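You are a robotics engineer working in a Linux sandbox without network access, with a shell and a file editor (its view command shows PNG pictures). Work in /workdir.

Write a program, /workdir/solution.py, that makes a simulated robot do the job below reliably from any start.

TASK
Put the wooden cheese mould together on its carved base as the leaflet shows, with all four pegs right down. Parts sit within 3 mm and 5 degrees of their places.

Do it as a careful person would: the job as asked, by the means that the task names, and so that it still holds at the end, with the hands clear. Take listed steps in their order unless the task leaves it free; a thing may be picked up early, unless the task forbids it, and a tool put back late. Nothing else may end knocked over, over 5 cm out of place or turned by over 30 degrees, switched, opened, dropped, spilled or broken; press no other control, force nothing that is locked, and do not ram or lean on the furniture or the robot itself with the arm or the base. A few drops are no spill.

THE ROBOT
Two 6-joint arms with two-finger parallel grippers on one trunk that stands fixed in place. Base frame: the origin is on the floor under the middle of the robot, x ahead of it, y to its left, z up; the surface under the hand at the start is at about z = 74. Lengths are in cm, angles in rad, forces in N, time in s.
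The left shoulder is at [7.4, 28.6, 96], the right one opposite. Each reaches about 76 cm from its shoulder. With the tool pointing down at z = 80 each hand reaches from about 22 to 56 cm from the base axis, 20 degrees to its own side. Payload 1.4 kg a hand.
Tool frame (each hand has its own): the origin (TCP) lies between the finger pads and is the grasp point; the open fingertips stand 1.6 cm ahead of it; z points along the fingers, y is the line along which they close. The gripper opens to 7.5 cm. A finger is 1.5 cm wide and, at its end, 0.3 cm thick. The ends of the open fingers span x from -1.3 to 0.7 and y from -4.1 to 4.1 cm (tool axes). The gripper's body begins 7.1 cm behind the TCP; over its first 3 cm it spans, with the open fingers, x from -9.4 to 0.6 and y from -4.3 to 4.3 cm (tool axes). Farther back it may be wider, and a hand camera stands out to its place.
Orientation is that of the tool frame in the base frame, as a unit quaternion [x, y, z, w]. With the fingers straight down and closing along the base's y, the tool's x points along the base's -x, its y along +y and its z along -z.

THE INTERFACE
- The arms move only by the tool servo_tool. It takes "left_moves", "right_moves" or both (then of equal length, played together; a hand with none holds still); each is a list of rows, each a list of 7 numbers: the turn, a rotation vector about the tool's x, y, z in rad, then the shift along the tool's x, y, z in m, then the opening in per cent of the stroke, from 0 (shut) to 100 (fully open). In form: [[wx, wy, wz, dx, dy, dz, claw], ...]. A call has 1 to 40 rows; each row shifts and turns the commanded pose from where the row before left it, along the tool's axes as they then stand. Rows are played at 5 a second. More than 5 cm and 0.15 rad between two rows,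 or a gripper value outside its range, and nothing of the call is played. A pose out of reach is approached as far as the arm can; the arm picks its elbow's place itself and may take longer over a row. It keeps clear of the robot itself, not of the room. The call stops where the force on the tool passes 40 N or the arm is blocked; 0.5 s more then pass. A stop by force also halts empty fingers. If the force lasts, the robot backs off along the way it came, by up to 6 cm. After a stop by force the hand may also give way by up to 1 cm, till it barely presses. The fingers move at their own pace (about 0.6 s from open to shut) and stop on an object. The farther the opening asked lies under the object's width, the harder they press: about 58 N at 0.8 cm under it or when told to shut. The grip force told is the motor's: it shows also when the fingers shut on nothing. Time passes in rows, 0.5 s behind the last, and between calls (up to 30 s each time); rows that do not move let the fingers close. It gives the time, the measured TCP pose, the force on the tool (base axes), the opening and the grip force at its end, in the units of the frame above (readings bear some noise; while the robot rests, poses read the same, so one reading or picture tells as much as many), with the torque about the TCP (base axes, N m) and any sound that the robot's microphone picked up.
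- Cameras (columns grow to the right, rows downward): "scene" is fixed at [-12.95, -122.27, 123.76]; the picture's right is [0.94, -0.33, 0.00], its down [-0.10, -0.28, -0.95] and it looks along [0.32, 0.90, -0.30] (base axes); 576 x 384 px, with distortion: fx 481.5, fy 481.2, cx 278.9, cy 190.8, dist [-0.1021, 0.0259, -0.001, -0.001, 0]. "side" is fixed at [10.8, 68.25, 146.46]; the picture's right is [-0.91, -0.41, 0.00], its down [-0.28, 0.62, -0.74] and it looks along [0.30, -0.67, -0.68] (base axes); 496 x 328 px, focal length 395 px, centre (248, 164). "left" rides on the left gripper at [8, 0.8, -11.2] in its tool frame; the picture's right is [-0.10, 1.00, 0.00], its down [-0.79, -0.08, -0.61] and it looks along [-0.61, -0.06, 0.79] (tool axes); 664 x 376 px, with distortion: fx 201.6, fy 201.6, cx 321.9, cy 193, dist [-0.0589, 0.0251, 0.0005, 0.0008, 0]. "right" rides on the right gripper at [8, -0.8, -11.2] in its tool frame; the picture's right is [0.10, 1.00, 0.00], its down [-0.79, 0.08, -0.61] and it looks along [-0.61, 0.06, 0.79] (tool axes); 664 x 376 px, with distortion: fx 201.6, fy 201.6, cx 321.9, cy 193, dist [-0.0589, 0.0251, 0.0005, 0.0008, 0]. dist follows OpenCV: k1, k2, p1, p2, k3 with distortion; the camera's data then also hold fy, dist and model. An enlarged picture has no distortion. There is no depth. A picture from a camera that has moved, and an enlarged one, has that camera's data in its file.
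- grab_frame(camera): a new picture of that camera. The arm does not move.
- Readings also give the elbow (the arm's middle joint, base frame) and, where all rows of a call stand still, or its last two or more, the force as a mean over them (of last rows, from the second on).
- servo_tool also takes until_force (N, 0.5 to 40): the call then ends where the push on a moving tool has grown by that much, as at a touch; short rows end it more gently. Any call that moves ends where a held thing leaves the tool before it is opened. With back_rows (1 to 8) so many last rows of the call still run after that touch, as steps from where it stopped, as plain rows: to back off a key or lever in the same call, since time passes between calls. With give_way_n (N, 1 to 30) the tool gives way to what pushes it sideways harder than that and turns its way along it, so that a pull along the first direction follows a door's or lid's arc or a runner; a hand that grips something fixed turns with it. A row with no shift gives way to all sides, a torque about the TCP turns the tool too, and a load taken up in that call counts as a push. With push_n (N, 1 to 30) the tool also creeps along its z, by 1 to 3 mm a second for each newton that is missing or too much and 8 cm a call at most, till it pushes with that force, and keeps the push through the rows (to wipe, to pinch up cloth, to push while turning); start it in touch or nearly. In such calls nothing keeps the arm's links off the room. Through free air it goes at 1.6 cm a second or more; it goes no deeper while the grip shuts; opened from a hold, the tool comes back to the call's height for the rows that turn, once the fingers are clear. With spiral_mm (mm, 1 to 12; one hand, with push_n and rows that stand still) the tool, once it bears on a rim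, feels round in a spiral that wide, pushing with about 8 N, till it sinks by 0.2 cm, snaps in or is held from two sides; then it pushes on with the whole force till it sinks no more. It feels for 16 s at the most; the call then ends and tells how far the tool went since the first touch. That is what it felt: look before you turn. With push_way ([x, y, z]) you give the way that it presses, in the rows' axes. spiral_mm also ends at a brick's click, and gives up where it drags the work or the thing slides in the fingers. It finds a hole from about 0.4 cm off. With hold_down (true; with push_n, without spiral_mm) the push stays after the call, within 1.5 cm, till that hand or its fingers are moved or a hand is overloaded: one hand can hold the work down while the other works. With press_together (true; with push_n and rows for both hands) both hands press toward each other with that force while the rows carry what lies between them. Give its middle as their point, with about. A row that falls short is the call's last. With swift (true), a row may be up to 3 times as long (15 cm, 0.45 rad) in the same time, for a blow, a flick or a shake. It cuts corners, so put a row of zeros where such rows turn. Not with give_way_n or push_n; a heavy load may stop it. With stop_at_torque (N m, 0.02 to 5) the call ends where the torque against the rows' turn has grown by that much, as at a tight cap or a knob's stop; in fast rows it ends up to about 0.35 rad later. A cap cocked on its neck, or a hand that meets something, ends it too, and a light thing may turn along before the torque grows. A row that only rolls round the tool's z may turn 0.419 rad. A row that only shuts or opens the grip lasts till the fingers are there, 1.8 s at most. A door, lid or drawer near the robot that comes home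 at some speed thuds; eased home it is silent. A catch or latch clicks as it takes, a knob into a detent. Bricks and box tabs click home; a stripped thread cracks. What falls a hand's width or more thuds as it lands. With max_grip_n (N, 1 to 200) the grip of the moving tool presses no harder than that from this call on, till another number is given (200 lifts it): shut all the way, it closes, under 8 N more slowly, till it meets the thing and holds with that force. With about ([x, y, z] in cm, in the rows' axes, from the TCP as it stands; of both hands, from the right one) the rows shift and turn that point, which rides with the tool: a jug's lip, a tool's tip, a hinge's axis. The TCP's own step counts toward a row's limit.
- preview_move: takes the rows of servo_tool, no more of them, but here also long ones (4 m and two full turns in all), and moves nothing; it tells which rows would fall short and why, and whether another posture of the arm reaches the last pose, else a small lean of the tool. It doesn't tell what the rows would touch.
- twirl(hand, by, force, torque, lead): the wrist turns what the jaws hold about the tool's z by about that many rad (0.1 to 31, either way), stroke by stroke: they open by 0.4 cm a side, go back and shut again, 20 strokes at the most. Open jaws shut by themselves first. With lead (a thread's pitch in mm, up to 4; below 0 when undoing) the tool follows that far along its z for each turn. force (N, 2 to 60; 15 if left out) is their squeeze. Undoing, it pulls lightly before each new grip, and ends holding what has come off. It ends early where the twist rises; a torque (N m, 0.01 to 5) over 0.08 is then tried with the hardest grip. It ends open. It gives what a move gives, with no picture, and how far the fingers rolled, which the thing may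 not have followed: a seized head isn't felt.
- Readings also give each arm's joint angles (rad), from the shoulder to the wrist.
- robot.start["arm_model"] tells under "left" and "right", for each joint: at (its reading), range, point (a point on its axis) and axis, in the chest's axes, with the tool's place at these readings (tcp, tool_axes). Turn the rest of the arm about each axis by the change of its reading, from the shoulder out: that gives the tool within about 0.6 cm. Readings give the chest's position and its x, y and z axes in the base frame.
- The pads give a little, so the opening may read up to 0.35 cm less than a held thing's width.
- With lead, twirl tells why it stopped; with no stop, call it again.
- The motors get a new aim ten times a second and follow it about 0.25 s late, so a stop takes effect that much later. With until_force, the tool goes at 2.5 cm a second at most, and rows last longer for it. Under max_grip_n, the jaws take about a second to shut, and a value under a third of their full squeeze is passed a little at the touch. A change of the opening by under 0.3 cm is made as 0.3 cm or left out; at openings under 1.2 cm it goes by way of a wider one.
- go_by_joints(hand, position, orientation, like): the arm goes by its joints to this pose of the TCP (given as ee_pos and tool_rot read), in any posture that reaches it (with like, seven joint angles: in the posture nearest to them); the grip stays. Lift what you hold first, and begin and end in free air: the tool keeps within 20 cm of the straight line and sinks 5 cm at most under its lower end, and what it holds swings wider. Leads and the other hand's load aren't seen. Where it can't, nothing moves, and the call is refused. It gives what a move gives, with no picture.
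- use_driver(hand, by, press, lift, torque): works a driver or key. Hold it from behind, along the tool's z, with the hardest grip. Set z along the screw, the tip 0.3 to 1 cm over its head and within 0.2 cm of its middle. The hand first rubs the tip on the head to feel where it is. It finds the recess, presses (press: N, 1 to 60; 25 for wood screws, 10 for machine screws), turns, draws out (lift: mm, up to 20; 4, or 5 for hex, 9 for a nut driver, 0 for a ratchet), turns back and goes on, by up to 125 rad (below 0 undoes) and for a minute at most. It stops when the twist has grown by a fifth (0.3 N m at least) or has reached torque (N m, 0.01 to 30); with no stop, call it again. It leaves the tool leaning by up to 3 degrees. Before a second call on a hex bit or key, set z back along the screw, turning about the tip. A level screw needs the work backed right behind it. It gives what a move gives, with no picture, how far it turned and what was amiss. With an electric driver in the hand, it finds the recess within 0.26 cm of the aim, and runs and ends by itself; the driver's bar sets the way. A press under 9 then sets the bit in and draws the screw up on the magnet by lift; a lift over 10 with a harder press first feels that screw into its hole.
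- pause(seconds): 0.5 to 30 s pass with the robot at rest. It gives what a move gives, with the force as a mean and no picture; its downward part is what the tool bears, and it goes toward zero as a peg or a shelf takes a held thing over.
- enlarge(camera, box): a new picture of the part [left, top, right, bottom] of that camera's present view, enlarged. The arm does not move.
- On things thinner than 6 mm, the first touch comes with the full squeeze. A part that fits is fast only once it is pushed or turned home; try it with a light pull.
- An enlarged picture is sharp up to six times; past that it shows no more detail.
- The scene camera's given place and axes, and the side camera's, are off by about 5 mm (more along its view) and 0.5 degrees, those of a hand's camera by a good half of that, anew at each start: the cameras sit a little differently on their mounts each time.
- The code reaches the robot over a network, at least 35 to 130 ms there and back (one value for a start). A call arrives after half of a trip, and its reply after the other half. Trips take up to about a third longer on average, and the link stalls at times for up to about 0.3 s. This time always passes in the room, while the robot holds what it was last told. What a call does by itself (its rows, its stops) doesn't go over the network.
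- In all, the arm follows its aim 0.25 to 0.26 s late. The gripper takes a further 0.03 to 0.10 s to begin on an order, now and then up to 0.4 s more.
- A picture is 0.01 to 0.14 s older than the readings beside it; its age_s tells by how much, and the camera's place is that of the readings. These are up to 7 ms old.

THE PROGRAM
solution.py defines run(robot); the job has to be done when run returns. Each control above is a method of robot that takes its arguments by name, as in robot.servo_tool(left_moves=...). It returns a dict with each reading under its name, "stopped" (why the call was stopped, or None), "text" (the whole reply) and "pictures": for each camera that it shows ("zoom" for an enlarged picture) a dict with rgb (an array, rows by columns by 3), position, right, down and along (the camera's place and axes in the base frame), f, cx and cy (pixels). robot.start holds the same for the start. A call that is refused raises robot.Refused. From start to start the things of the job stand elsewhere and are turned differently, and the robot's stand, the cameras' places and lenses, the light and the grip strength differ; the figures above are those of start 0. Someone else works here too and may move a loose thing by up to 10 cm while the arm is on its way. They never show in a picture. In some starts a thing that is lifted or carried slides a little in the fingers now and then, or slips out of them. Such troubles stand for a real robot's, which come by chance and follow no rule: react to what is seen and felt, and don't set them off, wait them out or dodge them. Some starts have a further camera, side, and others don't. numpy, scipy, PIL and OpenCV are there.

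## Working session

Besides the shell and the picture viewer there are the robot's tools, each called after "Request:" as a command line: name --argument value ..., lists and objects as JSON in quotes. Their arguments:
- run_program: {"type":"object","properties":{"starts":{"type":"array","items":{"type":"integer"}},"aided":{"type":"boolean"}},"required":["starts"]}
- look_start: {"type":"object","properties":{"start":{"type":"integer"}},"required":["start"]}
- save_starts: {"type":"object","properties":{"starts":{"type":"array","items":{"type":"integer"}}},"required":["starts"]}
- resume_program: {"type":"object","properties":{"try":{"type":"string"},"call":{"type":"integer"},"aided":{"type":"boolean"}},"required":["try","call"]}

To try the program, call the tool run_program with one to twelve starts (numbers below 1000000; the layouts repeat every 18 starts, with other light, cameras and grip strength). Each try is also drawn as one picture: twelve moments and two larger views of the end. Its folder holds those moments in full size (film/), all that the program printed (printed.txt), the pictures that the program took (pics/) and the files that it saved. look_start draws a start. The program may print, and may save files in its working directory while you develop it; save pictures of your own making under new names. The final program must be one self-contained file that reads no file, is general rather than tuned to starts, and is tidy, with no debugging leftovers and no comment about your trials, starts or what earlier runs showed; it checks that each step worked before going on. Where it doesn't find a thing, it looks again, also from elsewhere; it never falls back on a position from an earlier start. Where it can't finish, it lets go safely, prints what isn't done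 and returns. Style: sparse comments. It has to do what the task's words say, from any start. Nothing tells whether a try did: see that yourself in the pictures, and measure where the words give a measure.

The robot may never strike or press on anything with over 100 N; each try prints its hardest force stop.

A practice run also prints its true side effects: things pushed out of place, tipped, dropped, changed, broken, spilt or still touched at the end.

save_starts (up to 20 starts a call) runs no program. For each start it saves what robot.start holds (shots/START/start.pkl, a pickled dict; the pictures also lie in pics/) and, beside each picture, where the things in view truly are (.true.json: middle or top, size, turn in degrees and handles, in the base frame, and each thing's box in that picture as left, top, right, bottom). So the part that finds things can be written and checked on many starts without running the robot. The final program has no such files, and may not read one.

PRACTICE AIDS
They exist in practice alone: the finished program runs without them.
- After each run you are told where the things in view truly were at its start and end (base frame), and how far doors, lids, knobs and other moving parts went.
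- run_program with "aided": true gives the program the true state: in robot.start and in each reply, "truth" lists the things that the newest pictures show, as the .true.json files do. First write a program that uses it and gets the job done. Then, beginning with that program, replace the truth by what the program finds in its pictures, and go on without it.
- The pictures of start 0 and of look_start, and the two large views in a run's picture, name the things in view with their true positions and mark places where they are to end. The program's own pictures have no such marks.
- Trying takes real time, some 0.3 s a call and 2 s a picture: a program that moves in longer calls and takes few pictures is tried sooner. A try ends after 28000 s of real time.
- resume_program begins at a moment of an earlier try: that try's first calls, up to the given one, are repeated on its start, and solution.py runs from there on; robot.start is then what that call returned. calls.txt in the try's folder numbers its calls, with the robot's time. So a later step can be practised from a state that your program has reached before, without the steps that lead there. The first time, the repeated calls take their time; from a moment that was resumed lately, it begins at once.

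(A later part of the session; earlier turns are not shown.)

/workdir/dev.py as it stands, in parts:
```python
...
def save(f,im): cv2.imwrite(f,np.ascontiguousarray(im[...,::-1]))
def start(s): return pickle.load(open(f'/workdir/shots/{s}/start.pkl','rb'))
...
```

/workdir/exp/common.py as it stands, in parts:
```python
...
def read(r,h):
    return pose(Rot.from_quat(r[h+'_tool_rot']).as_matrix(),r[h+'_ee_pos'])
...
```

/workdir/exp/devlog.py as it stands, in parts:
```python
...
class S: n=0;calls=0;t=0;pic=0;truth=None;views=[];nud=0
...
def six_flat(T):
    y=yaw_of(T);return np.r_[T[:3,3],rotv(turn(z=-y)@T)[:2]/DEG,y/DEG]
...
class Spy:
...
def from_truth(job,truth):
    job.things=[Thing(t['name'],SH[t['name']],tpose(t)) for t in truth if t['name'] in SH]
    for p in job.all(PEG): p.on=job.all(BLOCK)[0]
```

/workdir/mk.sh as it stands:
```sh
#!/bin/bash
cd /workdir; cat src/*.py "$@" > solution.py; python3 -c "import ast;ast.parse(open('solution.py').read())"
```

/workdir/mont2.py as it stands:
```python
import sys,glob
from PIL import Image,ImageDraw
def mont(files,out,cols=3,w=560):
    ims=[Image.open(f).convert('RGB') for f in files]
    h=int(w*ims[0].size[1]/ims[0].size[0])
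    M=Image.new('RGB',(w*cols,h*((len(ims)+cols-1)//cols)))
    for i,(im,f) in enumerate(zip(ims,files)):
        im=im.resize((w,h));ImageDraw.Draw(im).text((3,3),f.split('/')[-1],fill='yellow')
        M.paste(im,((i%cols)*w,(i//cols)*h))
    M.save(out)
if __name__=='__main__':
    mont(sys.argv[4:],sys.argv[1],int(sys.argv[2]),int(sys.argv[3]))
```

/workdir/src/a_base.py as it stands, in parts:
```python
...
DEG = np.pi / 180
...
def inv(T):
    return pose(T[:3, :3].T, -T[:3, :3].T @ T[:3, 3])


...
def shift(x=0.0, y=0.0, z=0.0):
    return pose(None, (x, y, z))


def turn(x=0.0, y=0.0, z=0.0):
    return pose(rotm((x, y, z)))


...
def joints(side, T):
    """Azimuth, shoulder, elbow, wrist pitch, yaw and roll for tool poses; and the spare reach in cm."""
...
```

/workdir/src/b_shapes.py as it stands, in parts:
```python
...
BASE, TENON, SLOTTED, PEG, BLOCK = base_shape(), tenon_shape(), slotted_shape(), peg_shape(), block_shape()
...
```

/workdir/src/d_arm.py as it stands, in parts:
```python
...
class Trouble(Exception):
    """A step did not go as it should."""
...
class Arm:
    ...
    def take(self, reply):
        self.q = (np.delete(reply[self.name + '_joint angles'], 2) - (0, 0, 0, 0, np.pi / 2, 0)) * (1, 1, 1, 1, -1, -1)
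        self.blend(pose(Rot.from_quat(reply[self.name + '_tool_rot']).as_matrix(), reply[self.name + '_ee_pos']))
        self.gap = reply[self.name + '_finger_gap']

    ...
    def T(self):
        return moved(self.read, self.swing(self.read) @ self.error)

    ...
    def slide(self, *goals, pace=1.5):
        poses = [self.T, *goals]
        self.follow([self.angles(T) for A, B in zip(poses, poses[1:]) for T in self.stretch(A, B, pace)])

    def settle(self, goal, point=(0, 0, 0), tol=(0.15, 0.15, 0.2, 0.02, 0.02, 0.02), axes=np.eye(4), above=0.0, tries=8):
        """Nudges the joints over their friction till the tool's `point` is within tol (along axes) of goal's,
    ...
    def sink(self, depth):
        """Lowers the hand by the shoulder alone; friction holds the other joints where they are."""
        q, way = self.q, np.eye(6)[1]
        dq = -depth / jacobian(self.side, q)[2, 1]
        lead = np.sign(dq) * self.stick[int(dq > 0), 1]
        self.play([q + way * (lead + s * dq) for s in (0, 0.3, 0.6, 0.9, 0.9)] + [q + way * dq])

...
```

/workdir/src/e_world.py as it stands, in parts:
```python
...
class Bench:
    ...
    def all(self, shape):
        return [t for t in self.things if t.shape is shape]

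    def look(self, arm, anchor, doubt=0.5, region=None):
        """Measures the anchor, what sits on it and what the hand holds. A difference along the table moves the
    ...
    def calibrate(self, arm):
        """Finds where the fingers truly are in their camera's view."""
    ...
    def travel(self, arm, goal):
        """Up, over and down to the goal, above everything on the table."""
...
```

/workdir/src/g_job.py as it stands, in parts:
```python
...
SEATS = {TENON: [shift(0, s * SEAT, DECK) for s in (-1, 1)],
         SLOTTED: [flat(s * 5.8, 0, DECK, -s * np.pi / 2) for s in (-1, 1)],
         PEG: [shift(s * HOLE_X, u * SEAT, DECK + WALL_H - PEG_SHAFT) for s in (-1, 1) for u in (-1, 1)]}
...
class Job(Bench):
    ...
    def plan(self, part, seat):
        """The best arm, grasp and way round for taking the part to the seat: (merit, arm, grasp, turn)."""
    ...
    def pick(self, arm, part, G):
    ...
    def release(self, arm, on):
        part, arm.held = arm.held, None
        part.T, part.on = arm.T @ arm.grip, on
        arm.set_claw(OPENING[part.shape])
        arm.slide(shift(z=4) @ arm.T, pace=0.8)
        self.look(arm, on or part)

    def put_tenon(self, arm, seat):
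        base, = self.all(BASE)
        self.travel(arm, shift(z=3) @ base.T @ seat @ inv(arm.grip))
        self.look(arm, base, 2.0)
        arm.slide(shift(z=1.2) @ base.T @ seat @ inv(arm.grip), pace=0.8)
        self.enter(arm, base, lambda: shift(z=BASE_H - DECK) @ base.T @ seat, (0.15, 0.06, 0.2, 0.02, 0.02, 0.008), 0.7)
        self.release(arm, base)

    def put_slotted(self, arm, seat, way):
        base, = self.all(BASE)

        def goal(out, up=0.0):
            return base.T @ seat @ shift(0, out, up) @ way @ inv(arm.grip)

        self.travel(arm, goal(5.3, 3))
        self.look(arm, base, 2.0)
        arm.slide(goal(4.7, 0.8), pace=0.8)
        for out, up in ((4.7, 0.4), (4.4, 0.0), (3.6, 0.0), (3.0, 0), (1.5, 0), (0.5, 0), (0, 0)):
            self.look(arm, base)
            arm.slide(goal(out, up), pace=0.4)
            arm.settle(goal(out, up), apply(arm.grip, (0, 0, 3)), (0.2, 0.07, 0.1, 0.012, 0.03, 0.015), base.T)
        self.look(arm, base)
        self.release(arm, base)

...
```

View /workdir/v/a.png

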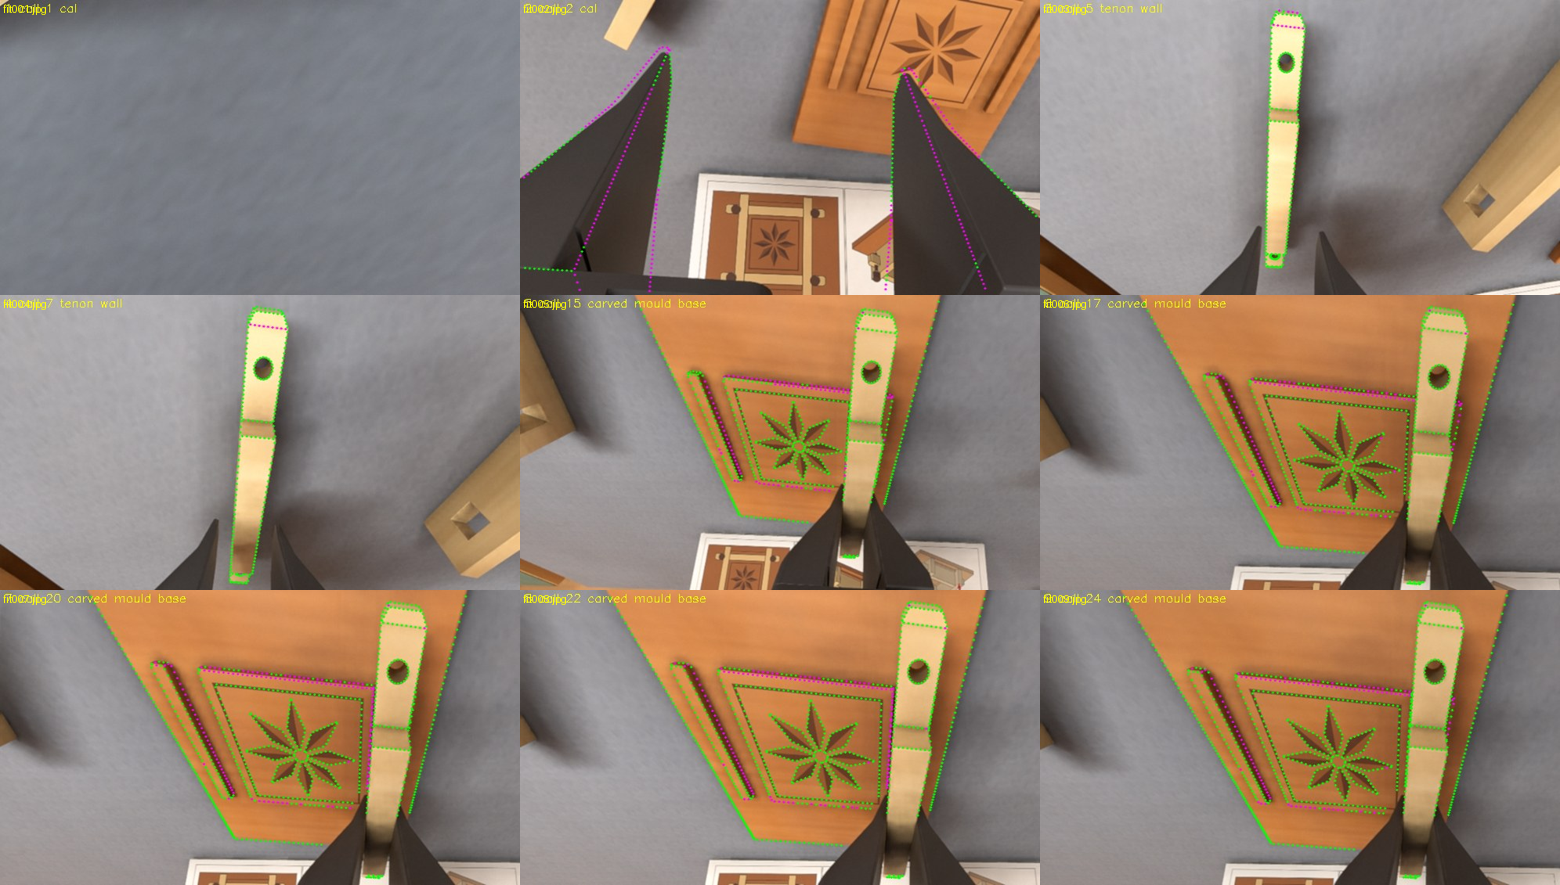

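```bash
cd /workdir && cat runs/014_start0/pics/001_zoom.json; echo; cat runs/014_start0/pics/002_zoom.json; echo; cat runs/014_start0/pics/000_left.json; echo;  cat runs/014_start0/pics/000_right.json; head -3 runs/014_start0/calls.txt; python3 mont2.py v/a.png 2 664 runs/014_start0/pics/000_left.png runs/014_start0/pics/001_zoom.png runs/014_start0/pics/002_zoom.png runs/014_start0/pics/024_zoom.png
```

```text
{"position": [18.36, 7.2, 107.11], "right": [0.109, 0.994, -0.0161], "down": [0.7895, -0.0767, 0.6089], "along": [0.6039, -0.079, -0.7931], "f": 1076.4, "cx": -1271.4, "cy": 1005.1, "age_s": 0.026}
{"position": [25.98, -21.05, 106.75], "right": [-0.1025, 0.9947, 0.0099], "down": [0.7879, 0.0751, 0.6112], "along": [0.6071, 0.0705, -0.7914], "f": 581.0, "cx": 342.5, "cy": 149.9, "age_s": 0.042}
{"position": [18.36, 7.2, 107.11], "right": [0.1091, 0.9939, -0.0159], "down": [0.7894, -0.0769, 0.609], "along": [0.6041, -0.0789, -0.7931], "f": 201.6, "cx": 321.9, "cy": 193.0, "fy": 201.6, "dist": [-0.0589, 0.0251, 0.0005, 0.0008, 0], "model": "radial", "age_s": 0.036}
{"position": [25.97, -21.05, 106.76], "right": [-0.1029, 0.9946, 0.0097], "down": [0.7881, 0.0756, 0.611], "along": [0.6069, 0.0705, -0.7916], "f": 201.6, "cx": 321.9, "cy": 193.0, "fy": 201.6, "dist": [-0.0589, 0.0251, 0.0005, 0.0008, 0], "model": "radial", "age_s": 0.019}1 0.1 s enlarge
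2 0.2 s enlarge
3 5.1 s servo_toolTraceback (most recent call last):
  File "/workdir/mont2.py", line 12, in <module>
    mont(sys.argv[4:],sys.argv[1],int(sys.argv[2]),int(sys.argv[3]))
    ~~~~^^^^^^^^^^^^^^^^^^^^^^^^^^^^^^^^^^^^^^^^^^^^^^^^^^^^^^^^^^^^
  File "/workdir/mont2.py", line 4, in mont
    ims=[Image.open(f).convert('RGB') for f in files]
         ~~~~~~~~~~^^^
    fp = builtins.open(filename, "rb")
FileNotFoundError: [Errno 2] No such file or directory: 'runs/014_start0/pics/024_zoom.png'
```

View /workdir/v/a.png

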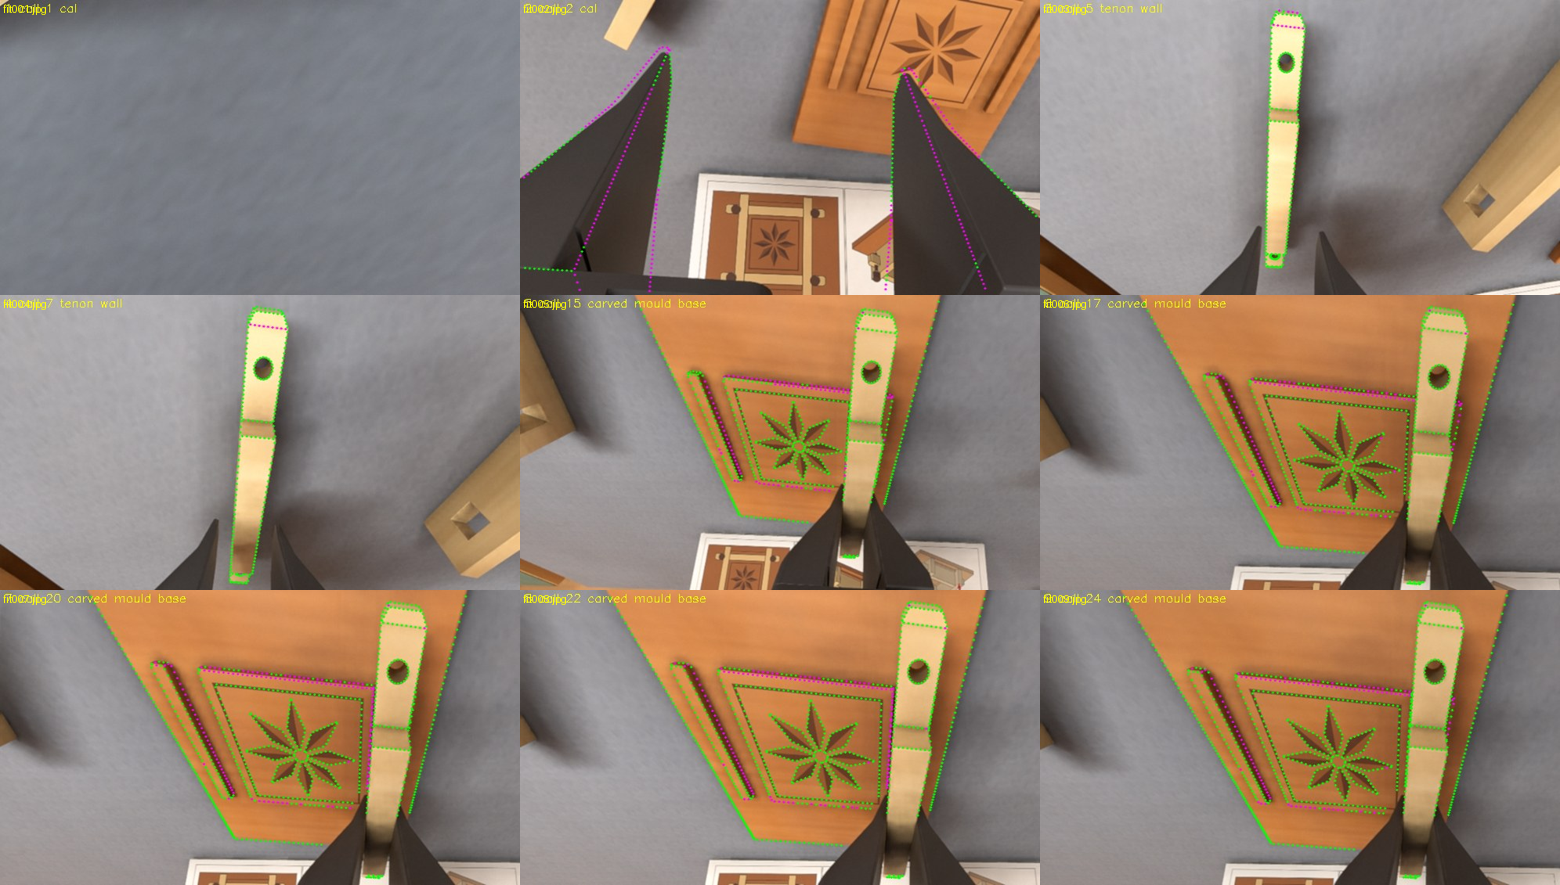

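```bash
cd /workdir && python3 - <<'EOF'
s=open('src/d_arm.py').read()
s=s.replace('''        self.q = (np.delete(reply[self.name + '_joint angles'], 2) - (0, 0, 0, 0, np.pi / 2, 0)) * (1, 1, 1, 1, -1, -1)
''','''        signs = (-self.side, 1, 1, 1, self.side, self.side)
        self.q = (np.delete(reply[self.name + '_joint angles'], 2) - (0, 0, 0, 0, np.pi / 2, 0)) * signs
''')
open('src/d_arm.py','w').write(s)
EOF
cat > t8.py <<'EOF'
from dev import *
for s in range(0,18,3):
    st=start(s)
    for h,side in(('left',1),('right',-1)):
        q=(np.delete(st[h+'_joint angles'],2)-(0,0,0,0,np.pi/2,0))*(-side,1,1,1,side,side)
        print(h,(joints(side,read(st,h))[0]-q)/DEG, q[4]/DEG)
EOF
python3 t8.py; ls runs/014_start0/pics | tr '\n' ' '; python3 - <<'EOF'
from PIL import Image
im=Image.open('/workdir/runs/014_start0/pics/002_zoom.png').resize((1328,752),Image.BICUBIC)
import numpy as np
a=(255*(np.asarray(im.convert('RGB'))/255)**0.6).astype('uint8');Image.fromarray(a).save('/workdir/v/a.png')
EOF
```

```text
left [ 0.07  0.02 -0.15  0.02 -0.11 -0.07] -0.7904712981308264
right [-0.04 -0.02  0.01  0.05 -0.04 -0.08] 0.6185839595915729
left [-0.03 -0.04 -0.07  0.05  0.03 -0.03] 0.6992189692093154
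right [-0.    0.11 -0.07  0.07 -0.07 -0.06] 0.7904712981308264
left [-0.03 -0.03  0.08 -0.   -0.07  0.03] -0.2748092825130786
right [-0.06  0.03  0.03 -0.01  0.   -0.  ] 0.7904712981308264
left [-0.17  0.05 -0.1   0.09  0.13 -0.  ] 0.6992189692093154
right [-0.03  0.11 -0.11  0.05  0.02  0.1 ] -0.8138105282354801
left [-0.04 -0.   -0.06  0.04  0.04 -0.02] 0.18355695359158034
right [ 0.02  0.03  0.02 -0.02  0.14 -0.02] 0.7904712981308264
left [-0.04  0.03 -0.06 -0.01 -0.05  0.04] 0.011669615052326858
right [ 0.    0.08 -0.06  0.11  0.05  0.06] 0.6758797391046616
000_left.json 000_left.png 000_right.json 000_right.png 000_scene.json 000_scene.png 000_side.json 000_side.png 001_zoom.json 001_zoom.png 002_zoom.json 002_zoom.png 006_zoom.json 006_zoom.png 009_zoom.json 009_zoom.png 020_zoom.json 020_zoom.png 022_zoom.json 022_zoom.png 025_zoom.json 025_zoom.png 028_zoom.json 028_zoom.png 030_zoom.json 030_zoom.png 032_zoom.json 032_zoom.png 037_zoom.json 037_zoom.png 039_zoom.json 039_zoom.png 042_zoom.json 042_zoom.png 044_zoom.json 044_zoom.png 047_zoom.json 047_zoom.png 050_zoom.json 050_zoom.png 052_zoom.json 052_zoom.png 054_zoom.json 054_zoom.png 057_zoom.json 057_zoom.png 059_zoom.json 059_zoom.png 061_zoom.json 061_zoom.png 064_zoom.json 064_zoom.png 
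```

View /workdir/v/a.png

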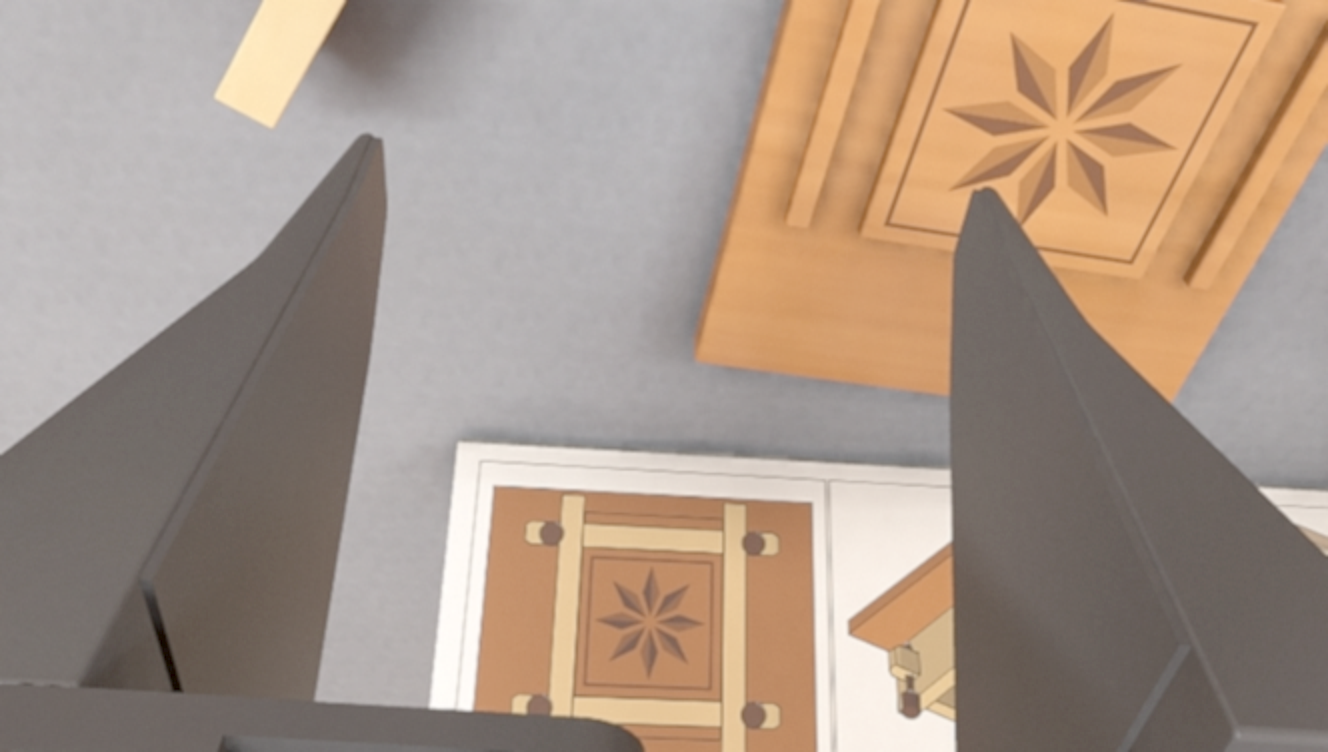

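```bash
cd /workdir && cat > exp/e11.py <<'EOF'
def run(robot):
    job=Job(Spy(robot));from_truth(job,robot.start['truth'])
    for a in job.arms: job.calibrate(a)
    base,=job.all(BASE)
    (m,arm,G,way),part,i=max(((job.plan(p,s),p,i) for p in job.all(TENON) for i,s in enumerate(SEATS[TENON])),key=lambda w:w[0][0])
    seat=SEATS[TENON][i]@way
    job.pick(arm,part,G)
    job.travel(arm, shift(z=3) @ base.T @ seat @ inv(arm.grip))
    job.look(arm, base, 2.0)
    for dy in (-.1,-.2,.1,.2,0,-.05,-.15,-.3):
        mouth=lambda: shift(z=.6)@base.T@shift(y=dy)@seat
        arm.slide(shift(z=.6)@mouth()@inv(arm.grip),pace=.6)
        for k in range(2):
            job.look(arm,base)
            arm.settle(mouth()@inv(arm.grip),arm.grip[:3,3],(0.15, 0.04, 0.2, 0.02, 0.02, 0.008),base.T,.3)
        arm.sink(1.1);job.look(arm,base)
        print(dy,six_flat(inv(base.T)@part.T),[t['centre'] for t in S.truth if 'tenon' in t['name'] and abs(t['centre'][0]-42)<4])
EOF
./mk.sh exp/devlog.py exp/e11.py
```

```text
(no output)
```

Request:
run_program --starts '[0]' --aided true

```text
start 0: the program ran to its end; ended at 100 s after 89 calls; force stops 0; side effects: mould end is still touched; picture: runs/015_start0/film.png
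truly, at the start (base frame, cm): carved mould base middle [41.7, -7.4, 75.0], turned 173.0 degrees; tenon wall middle [23.1, 23.0, 77.0], turned -56.0 degrees; slotted wall middle [44.5, 29.7, 77.0], turned 178.0 degrees; tenon wall middle [30.8, -44.8, 77.0], turned -21.0 degrees; slotted wall middle [33.1, -26.1, 77.0], turned -121.0 degrees; mould peg middle [21.9, -0.7, 78.0], turned -89.0 degrees; mould peg middle [22.0, -4.7, 78.0], turned -89.0 degrees; mould peg middle [22.1, -8.7, 78.0], turned -89.0 degrees; mould peg middle [22.1, -12.7, 78.0], turned -89.0 degrees; peg block middle [22.0, -6.7, 75.6], turned -89.0 degrees; leaflet middle [67.3, -5.7, 87.3], turned -92.0 degrees
truly, at the end (base frame, cm): carved mould base middle [41.7, -7.4, 75.0], turned 173.0 degrees; tenon wall middle [23.1, 23.0, 77.0], turned -56.0 degrees; slotted wall middle [44.5, 29.7, 77.0], turned 178.0 degrees; tenon wall middle [42.4, -1.4, 79.0], turned -7.0 degrees; slotted wall middle [33.1, -26.1, 77.0], turned -121.0 degrees; mould peg middle [21.9, -0.7, 78.0], turned -89.0 degrees; mould peg middle [22.0, -4.7, 78.0], turned -89.0 degrees; mould peg middle [22.1, -8.7, 78.0], turned -89.0 degrees; mould peg middle [22.1, -12.7, 78.0], turned -89.0 degrees; peg block middle [22.0, -6.7, 75.6], turned -89.0 degrees; leaflet middle [67.3, -5.7, 87.3], turned -92.0 degrees
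-0.1 [  0.06  -5.83   1.57  -0.80   0.31 179.89] [[42.4, -1.6, 78.6]]
-0.2 [ -0.02  -6.00   1.99  -0.00  -0.18 179.84] [[42.4, -1.5, 79.0]]
0.1 [  0.21  -5.63   1.98  -0.55  -0.01 179.98] [[42.2, -1.8, 79.0]]
0.2 [ -0.06  -5.65   2.04  -0.42  -0.65 179.98] [[42.4, -1.8, 79.1]]
0 [   0.12   -5.81    1.97   -0.19    0.22 -179.90] [[42.3, -1.6, 79.0]]
-0.05 [  0.26  -5.81   1.48   0.02   0.61 179.94] [[42.2, -1.6, 78.6]]
-0.15 [  0.07  -5.91   1.92   0.04   0.19 179.84] [[42.3, -1.6, 79.0]]
-0.3 [   0.02   -6.09    1.95   -0.26   -0.02 -179.97] [[42.4, -1.4, 79.0]]
```

```bash
cd /workdir && python3 - <<'EOF'
s=open('src/g_job.py').read()
a=s.index('    def put_tenon');b=s.index('    def put_slotted')
s=s[:a]+'''    def put_tenon(self, arm, seat):
        """Leaning a little, the wall is drawn across the groove till its lower edge catches in it."""
        base, = self.all(BASE)

        def goal(across, up, lean=3 * DEG):
            return base.T @ seat @ shift(0, across, up) @ turn(x=lean) @ inv(arm.grip)

        self.travel(arm, goal(0.25, 3))
        self.look(arm, base, 2.0)
        for attempt in range(5):
            arm.slide(goal(0.25, 1.1), pace=0.8)
            self.look(arm, base)
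            arm.settle(goal(0.25, 0.6), arm.grip[:3, 3], (0.12, 0.1, 0.25, 0.012, 0.015, 0.008), base.T, 0.35)
            arm.sink(0.5)
            arm.slide(goal(0.25, -0.3), goal(-0.25, -0.3), pace=0.15)
            self.look(arm, base)
            if (inv(base.T @ seat) @ arm.held.T)[2, 3] < 0.35:
                arm.slide(goal(0, -0.1, 0), pace=0.3)
                self.look(arm, base)
                return self.release(arm, base)
        raise Trouble('a tenon wall does not go into its groove')

'''+s[b:]
open('src/g_job.py','w').write(s)
EOF
./mk.sh exp/devlog.py exp/e10.py
```

```text
(no output)
```

Request:
run_program --starts '[0]' --aided true

```text
start 0: the program crashed; ended at 78 s after 51 calls; force stops 0; side effects: mould end is still touched; picture: runs/016_start0/film.png
truly, at the start (base frame, cm): carved mould base middle [41.7, -7.4, 75.0], turned 173.0 degrees; tenon wall middle [23.1, 23.0, 77.0], turned -56.0 degrees; slotted wall middle [44.5, 29.7, 77.0], turned 178.0 degrees; tenon wall middle [30.8, -44.8, 77.0], turned -21.0 degrees; slotted wall middle [33.1, -26.1, 77.0], turned -121.0 degrees; mould peg middle [21.9, -0.7, 78.0], turned -89.0 degrees; mould peg middle [22.0, -4.7, 78.0], turned -89.0 degrees; mould peg middle [22.1, -8.7, 78.0], turned -89.0 degrees; mould peg middle [22.1, -12.7, 78.0], turned -89.0 degrees; peg block middle [22.0, -6.7, 75.6], turned -89.0 degrees; leaflet middle [67.3, -5.7, 87.3], turned -92.0 degrees
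truly, at the end (base frame, cm): carved mould base middle [41.7, -7.4, 75.0], turned 173.0 degrees; tenon wall middle [23.1, 23.0, 77.0], turned -56.0 degrees; slotted wall middle [44.5, 29.7, 77.0], turned 178.0 degrees; tenon wall middle [42.4, -1.7, 78.9], turned -7.0 degrees; slotted wall middle [33.1, -26.1, 77.0], turned -121.0 degrees; mould peg middle [21.9, -0.7, 78.0], turned -89.0 degrees; mould peg middle [22.0, -4.7, 78.0], turned -89.0 degrees; mould peg middle [22.1, -8.7, 78.0], turned -89.0 degrees; mould peg middle [22.1, -12.7, 78.0], turned -89.0 degrees; peg block middle [22.0, -6.7, 75.6], turned -89.0 degrees; leaflet middle [67.3, -5.7, 87.3], turned -92.0 degrees
Traceback (most recent call last):
  File "solution.py", line 918, in run
    if shape is TENON: job.put_tenon(arm,seat@way)
                       ~~~~~~~~~~~~~^^^^^^^^^^^^^^
  File "solution.py", line 806, in put_tenon
    raise Trouble('a tenon wall does not go into its groove')
<run_path>.Trouble: a tenon wall does not go into its groove
```

```bash
cd /workdir && cat runs/016_start0/log.txt | cut -c1-150 | sed -n '1,2p;13,45p'; grep -E "HELD|sink" runs/015_start0/log.txt | cut -c1-100 | head -24
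```

```text
[1 0s] cal left [0.00 0.00 0.00 0.00 0.00 0.00] [np.float64(0.48), np.float64(0.46)]
[2 0s] cal right [0.00 0.00 0.00 0.00 0.00 0.00] [np.float64(0.43), np.float64(0.45)]
[16 28s]        HELD tenon 0.97 [  0.61  -5.77   4.15   1.27  -0.18 179.83] grip [-0.26 -0.03  5.08]
[17 30s]    slide miss [ 0.14  0.10 -0.07] [ 0.53 -0.23 -0.10] F [-1.0, -0.7, -0.2]
[18 30s] look#6 right carved mould base 0.93 [ 42.17  -6.80 173.67] err [-0.21] [1.31 1.82] f 299 -> None
[18 30s]        HELD tenon 0.99 [  0.09  -5.79   2.59   2.33   0.06 179.99] grip [-0.26 -0.03  5.06]
[20 33s]    settle True 2 [-0.02 -0.09 -0.22] [-0.08 -0.15 -0.02]
[21 35s]    sink 0.50 [-0.12 -0.02 -0.21] F [-0.9, -0.3, 1.0]
[22 39s]    slide miss [ 0.08 -0.44 -0.84] [-1.11  0.16 -0.02] F [0.3, 0.0, 3.1]
[23 39s] look#7 right carved mould base 0.93 [ 42.16  -6.78 173.67] err [-0.19] [1.50 1.86] f 299 -> None
[23 39s]        HELD tenon 0.99 [  0.11  -6.08   1.96   4.24  -0.06 179.88] grip [-0.26 -0.02  5.06]
[24 40s]    slide miss [ 0.23  0.12 -0.12] [-0.18 -0.23 -0.09] F [-0.9, -1.5, -0.2]
[25 40s] look#8 right carved mould base 0.91 [ 42.08  -6.68 173.90] err [-0.18] [1.38 1.80] f 299 -> None
[25 40s]        HELD tenon 0.98 [  0.15  -5.85   2.57   3.07   0.20 179.93] grip [-0.26 -0.03  5.07]
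[27 43s]    settle True 2 [-0.25 -0.15 -0.44] [-0.86  0.80  0.07]
[28 45s]    sink 0.50 [-0.11 -0.10 -0.40] F [1.3, 1.8, 1.4]
[29 49s]    slide miss [-0.09 -0.39 -0.89] [-0.96  0.46  0.20] F [1.8, 0.6, 3.5]
[30 49s] look#9 right carved mould base 0.94 [ 42.14  -6.77 173.70] err [-0.21] [1.46 1.84] f 299 -> None
[30 49s]        HELD tenon 0.98 [  0.05  -6.13   1.96   4.03  -0.13 179.99] grip [-0.26 -0.01  5.06]
[31 50s]    slide miss [0.11 0.13 0.07] [ 0.03 -0.14 -0.05] F [-1.2, 0.0, -0.2]
[32 50s] look#10 right carved mould base 0.92 [ 42.07  -6.66 173.86] err [-0.21] [1.35 1.82] f 299 -> None
[32 50s]        HELD tenon 0.98 [   0.06   -5.84    2.40    2.85    0.07 -179.99] grip [-0.26 -0.02  5.07]
[34 53s]    settle True 2 [-0.19 -0.14 -0.44] [-0.88  0.29  0.03]
[35 55s]    sink 0.50 [-0.05 -0.10 -0.46] F [0.1, 0.3, -0.4]
[36 58s]    slide miss [-0.14 -0.37 -0.82] [-0.76  0.32  0.05] F [-0.7, 0.0, 3.1]
[37 58s] look#11 right carved mould base 0.94 [ 42.14  -6.78 173.71] err [-0.18] [1.42 1.82] f 299 -> None
[37 58s]        HELD tenon 0.99 [   0.03   -6.14    1.95    3.85   -0.00 -179.92] grip [-0.26 -0.01  5.05]
[38 60s]    slide miss [0.03 0.03 0.03] [-0.16  0.08 -0.09] F [-0.9, -1.4, 0.0]
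[39 60s] look#12 right carved mould base 0.92 [ 42.08  -6.69 173.81] err [-0.23] [1.37 1.83] f 299 -> None
[39 60s]        HELD tenon 0.99 [  -0.04   -5.94    2.39    3.10   -0.05 -179.91] grip [-0.26 -0.02  5.05]
[42 63s]    settle True 3 [-0.19 -0.04 -0.41] [-0.66  0.17 -0.04]
[43 65s]    sink 0.50 [-0.17 -0.05 -0.43] F [0.5, -1.1, 0.8]
[44 69s]    slide miss [-0.12 -0.29 -0.82] [-0.69  0.20  0.25] F [0.7, 1.9, 4.8]
[45 69s] look#13 right carved mould base 0.93 [ 42.15  -6.78 173.68] err [-0.20] [1.45 1.85] f 299 -> None
[45 69s]        HELD tenon 0.98 [  0.05  -6.03   1.95   3.77   0.01 179.91] grip [-0.26 -0.01  5.05]
[16 29s]        HELD tenon 0.98 [  0.83  -5.67   4.16  -1.57   0.36 179.94] grip [-0.23 -0.02  5.22]
[18 31s]        HELD tenon 0.99 [   0.04   -5.82    2.87   -0.32   -0.20 -179.96] grip [-0.23 -0.03 
[23 36s]        HELD tenon 0.99 [ -0.13  -5.98   2.28  -0.29  -0.35 180.00] grip [-0.23 -0.02  5.21]
[24 38s]    sink 1.10 [-0.23 -0.04 -0.71] F [-0.4, -1.2, 0.0]
[25 38s]        HELD tenon 0.99 [  0.06  -5.83   1.57  -0.80   0.31 179.89] grip [-0.23 -0.03  5.21]
[27 40s]        HELD tenon 0.99 [  0.29  -5.83   1.59  -0.72   0.82 179.92] grip [-0.23 -0.03  5.22]
[33 47s]        HELD tenon 1.00 [  0.12  -6.03   2.24   0.14   0.09 179.88] grip [-0.23 -0.02  5.21]
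[36 51s]    sink 1.10 [-0.12  0.01 -0.21] F [-0.5, -0.4, 1.8]
[37 51s]        HELD tenon 0.99 [ -0.02  -6.00   1.99  -0.00  -0.18 179.84] grip [-0.23 -0.02  5.20]
[39 53s]        HELD tenon 1.00 [   0.31   -5.75    2.01   -0.41    0.39 -179.97] grip [-0.23 -0.02 
[41 54s]        HELD tenon 1.00 [  0.10  -5.73   2.12  -0.38  -0.24 180.00] grip [-0.23 -0.02  5.21]
[42 56s]    sink 1.10 [-0.09 -0.08 -0.18] F [-0.5, -0.5, 2.6]
[43 56s]        HELD tenon 0.99 [  0.21  -5.63   1.98  -0.55  -0.01 179.98] grip [-0.23 -0.02  5.21]
[45 58s]        HELD tenon 1.00 [   0.42   -5.48    2.04   -0.77    0.41 -179.61] grip [-0.23 -0.02 
[50 62s]        HELD tenon 1.00 [ -0.26  -5.56   2.19  -0.63  -1.30 179.93] grip [-0.23 -0.02  5.21]
[52 66s]    sink 1.10 [-0.10  0.03 -0.22] F [-0.9, -0.7, 2.7]
[53 66s]        HELD tenon 0.99 [ -0.06  -5.65   2.04  -0.42  -0.65 179.98] grip [-0.23 -0.01  5.20]
[55 67s]        HELD tenon 0.99 [   0.12   -5.70    2.51   -0.43   -0.02 -179.95] grip [-0.23 -0.02 
[58 70s]        HELD tenon 0.99 [  -0.01   -5.95    2.36    0.10   -0.26 -179.90] grip [-0.23 -0.02 
[59 72s]    sink 1.10 [-0.11 -0.04 -0.39] F [-0.1, -0.6, 0.3]
[60 72s]        HELD tenon 0.99 [   0.12   -5.81    1.97   -0.19    0.22 -179.90] grip [-0.24 -0.02 
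[62 74s]        HELD tenon 1.00 [   0.35   -5.63    2.05   -0.67    0.67 -179.90] grip [-0.24 -0.02 
[69 81s]        HELD tenon 0.99 [   0.02   -5.96    2.27    0.45   -0.42 -179.85] grip [-0.24 -0.02 
[70 83s]    sink 1.10 [-0.10 -0.15 -0.77] F [-0.9, -0.1, -0.6]
```

```bash
cd /workdir && python3 - <<'EOF'
s=open('src/g_job.py').read()
a=s.index("        self.travel(arm, goal(0.25, 3))");b=s.index("            self.look(arm, base)\n            if (inv(base.T @ seat)")
s=s[:a]+'''        def height():
            return (inv(base.T @ seat) @ arm.T @ arm.grip)[2, 3]

        self.travel(arm, goal(0.15, 3))
        self.look(arm, base, 2.0)
        for attempt in range(5):
            arm.slide(goal(0.15, 1.2), pace=0.8)
            self.look(arm, base)
            arm.settle(goal(0.15, 0.6), arm.grip[:3, 3], (0.12, 0.08, 0.25, 0.012, 0.015, 0.008), base.T, 0.35)
            arm.sink(0.6)
            for across in (-0.3, -0.7, -1.1, -1.6):
                if height() > 0.35:
                    arm.slide(goal(across, -0.1), pace=0.25)
'''+s[b:]
s=s.replace("if (inv(base.T @ seat) @ arm.held.T)[2, 3] < 0.35:","if height() < 0.4:")
open('src/g_job.py','w').write(s)
EOF
./mk.sh exp/devlog.py exp/e10.py
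```

```text
(no output)
```

Request:
run_program --starts '[0]' --aided true

```text
start 0: the program crashed; ended at 873 s after 689 calls; force stops 0; side effects: mould peg is still touched; picture: runs/017_start0/film.png
truly, at the start (base frame, cm): carved mould base middle [41.7, -7.4, 75.0], turned 173.0 degrees; tenon wall middle [23.1, 23.0, 77.0], turned -56.0 degrees; slotted wall middle [44.5, 29.7, 77.0], turned 178.0 degrees; tenon wall middle [30.8, -44.8, 77.0], turned -21.0 degrees; slotted wall middle [33.1, -26.1, 77.0], turned -121.0 degrees; mould peg middle [21.9, -0.7, 78.0], turned -89.0 degrees; mould peg middle [22.0, -4.7, 78.0], turned -89.0 degrees; mould peg middle [22.1, -8.7, 78.0], turned -89.0 degrees; mould peg middle [22.1, -12.7, 78.0], turned -89.0 degrees; peg block middle [22.0, -6.7, 75.6], turned -89.0 degrees; leaflet middle [67.3, -5.7, 87.3], turned -92.0 degrees
truly, at the end (base frame, cm): carved mould base middle [41.7, -7.7, 75.0], turned 173.0 degrees; tenon wall middle [41.1, -13.4, 78.9], turned 173.0 degrees; slotted wall middle [35.9, -7.0, 79.0], turned -7.0 degrees; tenon wall middle [42.6, -1.9, 78.5], turned -7.0 degrees; slotted wall middle [47.7, -8.4, 78.4], turned -7.0 degrees; mould peg middle [48.9, -14.2, 82.4], turned 174.0 degrees; mould peg middle [49.9, -2.7, 82.1], turned -9.0 degrees; mould peg middle [26.2, -2.7, 74.7], turned 113.0 degrees; mould peg middle [34.3, -12.5, 83.9], turned -101.0 degrees; peg block middle [22.4, -7.1, 75.6], turned -89.0 degrees; leaflet middle [67.3, -5.7, 87.3], turned -92.0 degrees
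Traceback (most recent call last):
  File "solution.py", line 925, in run
    if shape is PEG: job.put_peg(arm,seat,way@turn(z=yaw_of(G)+np.pi))
                     ~~~~~~~~~~~^^^^^^^^^^^^^^^^^^^^^^^^^^^^^^^^^^^^^^
  File "solution.py", line 841, in put_peg
    self.enter(arm, base, mouth, (0.05, 0.05, 0.2, 0.02, 0.02, 0.1), 0.7)
    ~~~~~~~~~~^^^^^^^^^^^^^^^^^^^^^^^^^^^^^^^^^^^^^^^^^^^^^^^^^^^^^^^^^^^
  File "solution.py", line 777, in enter
    raise Trouble(f'a {part.name} does not go in')
<run_path>.Trouble: a mould peg does not go in
```

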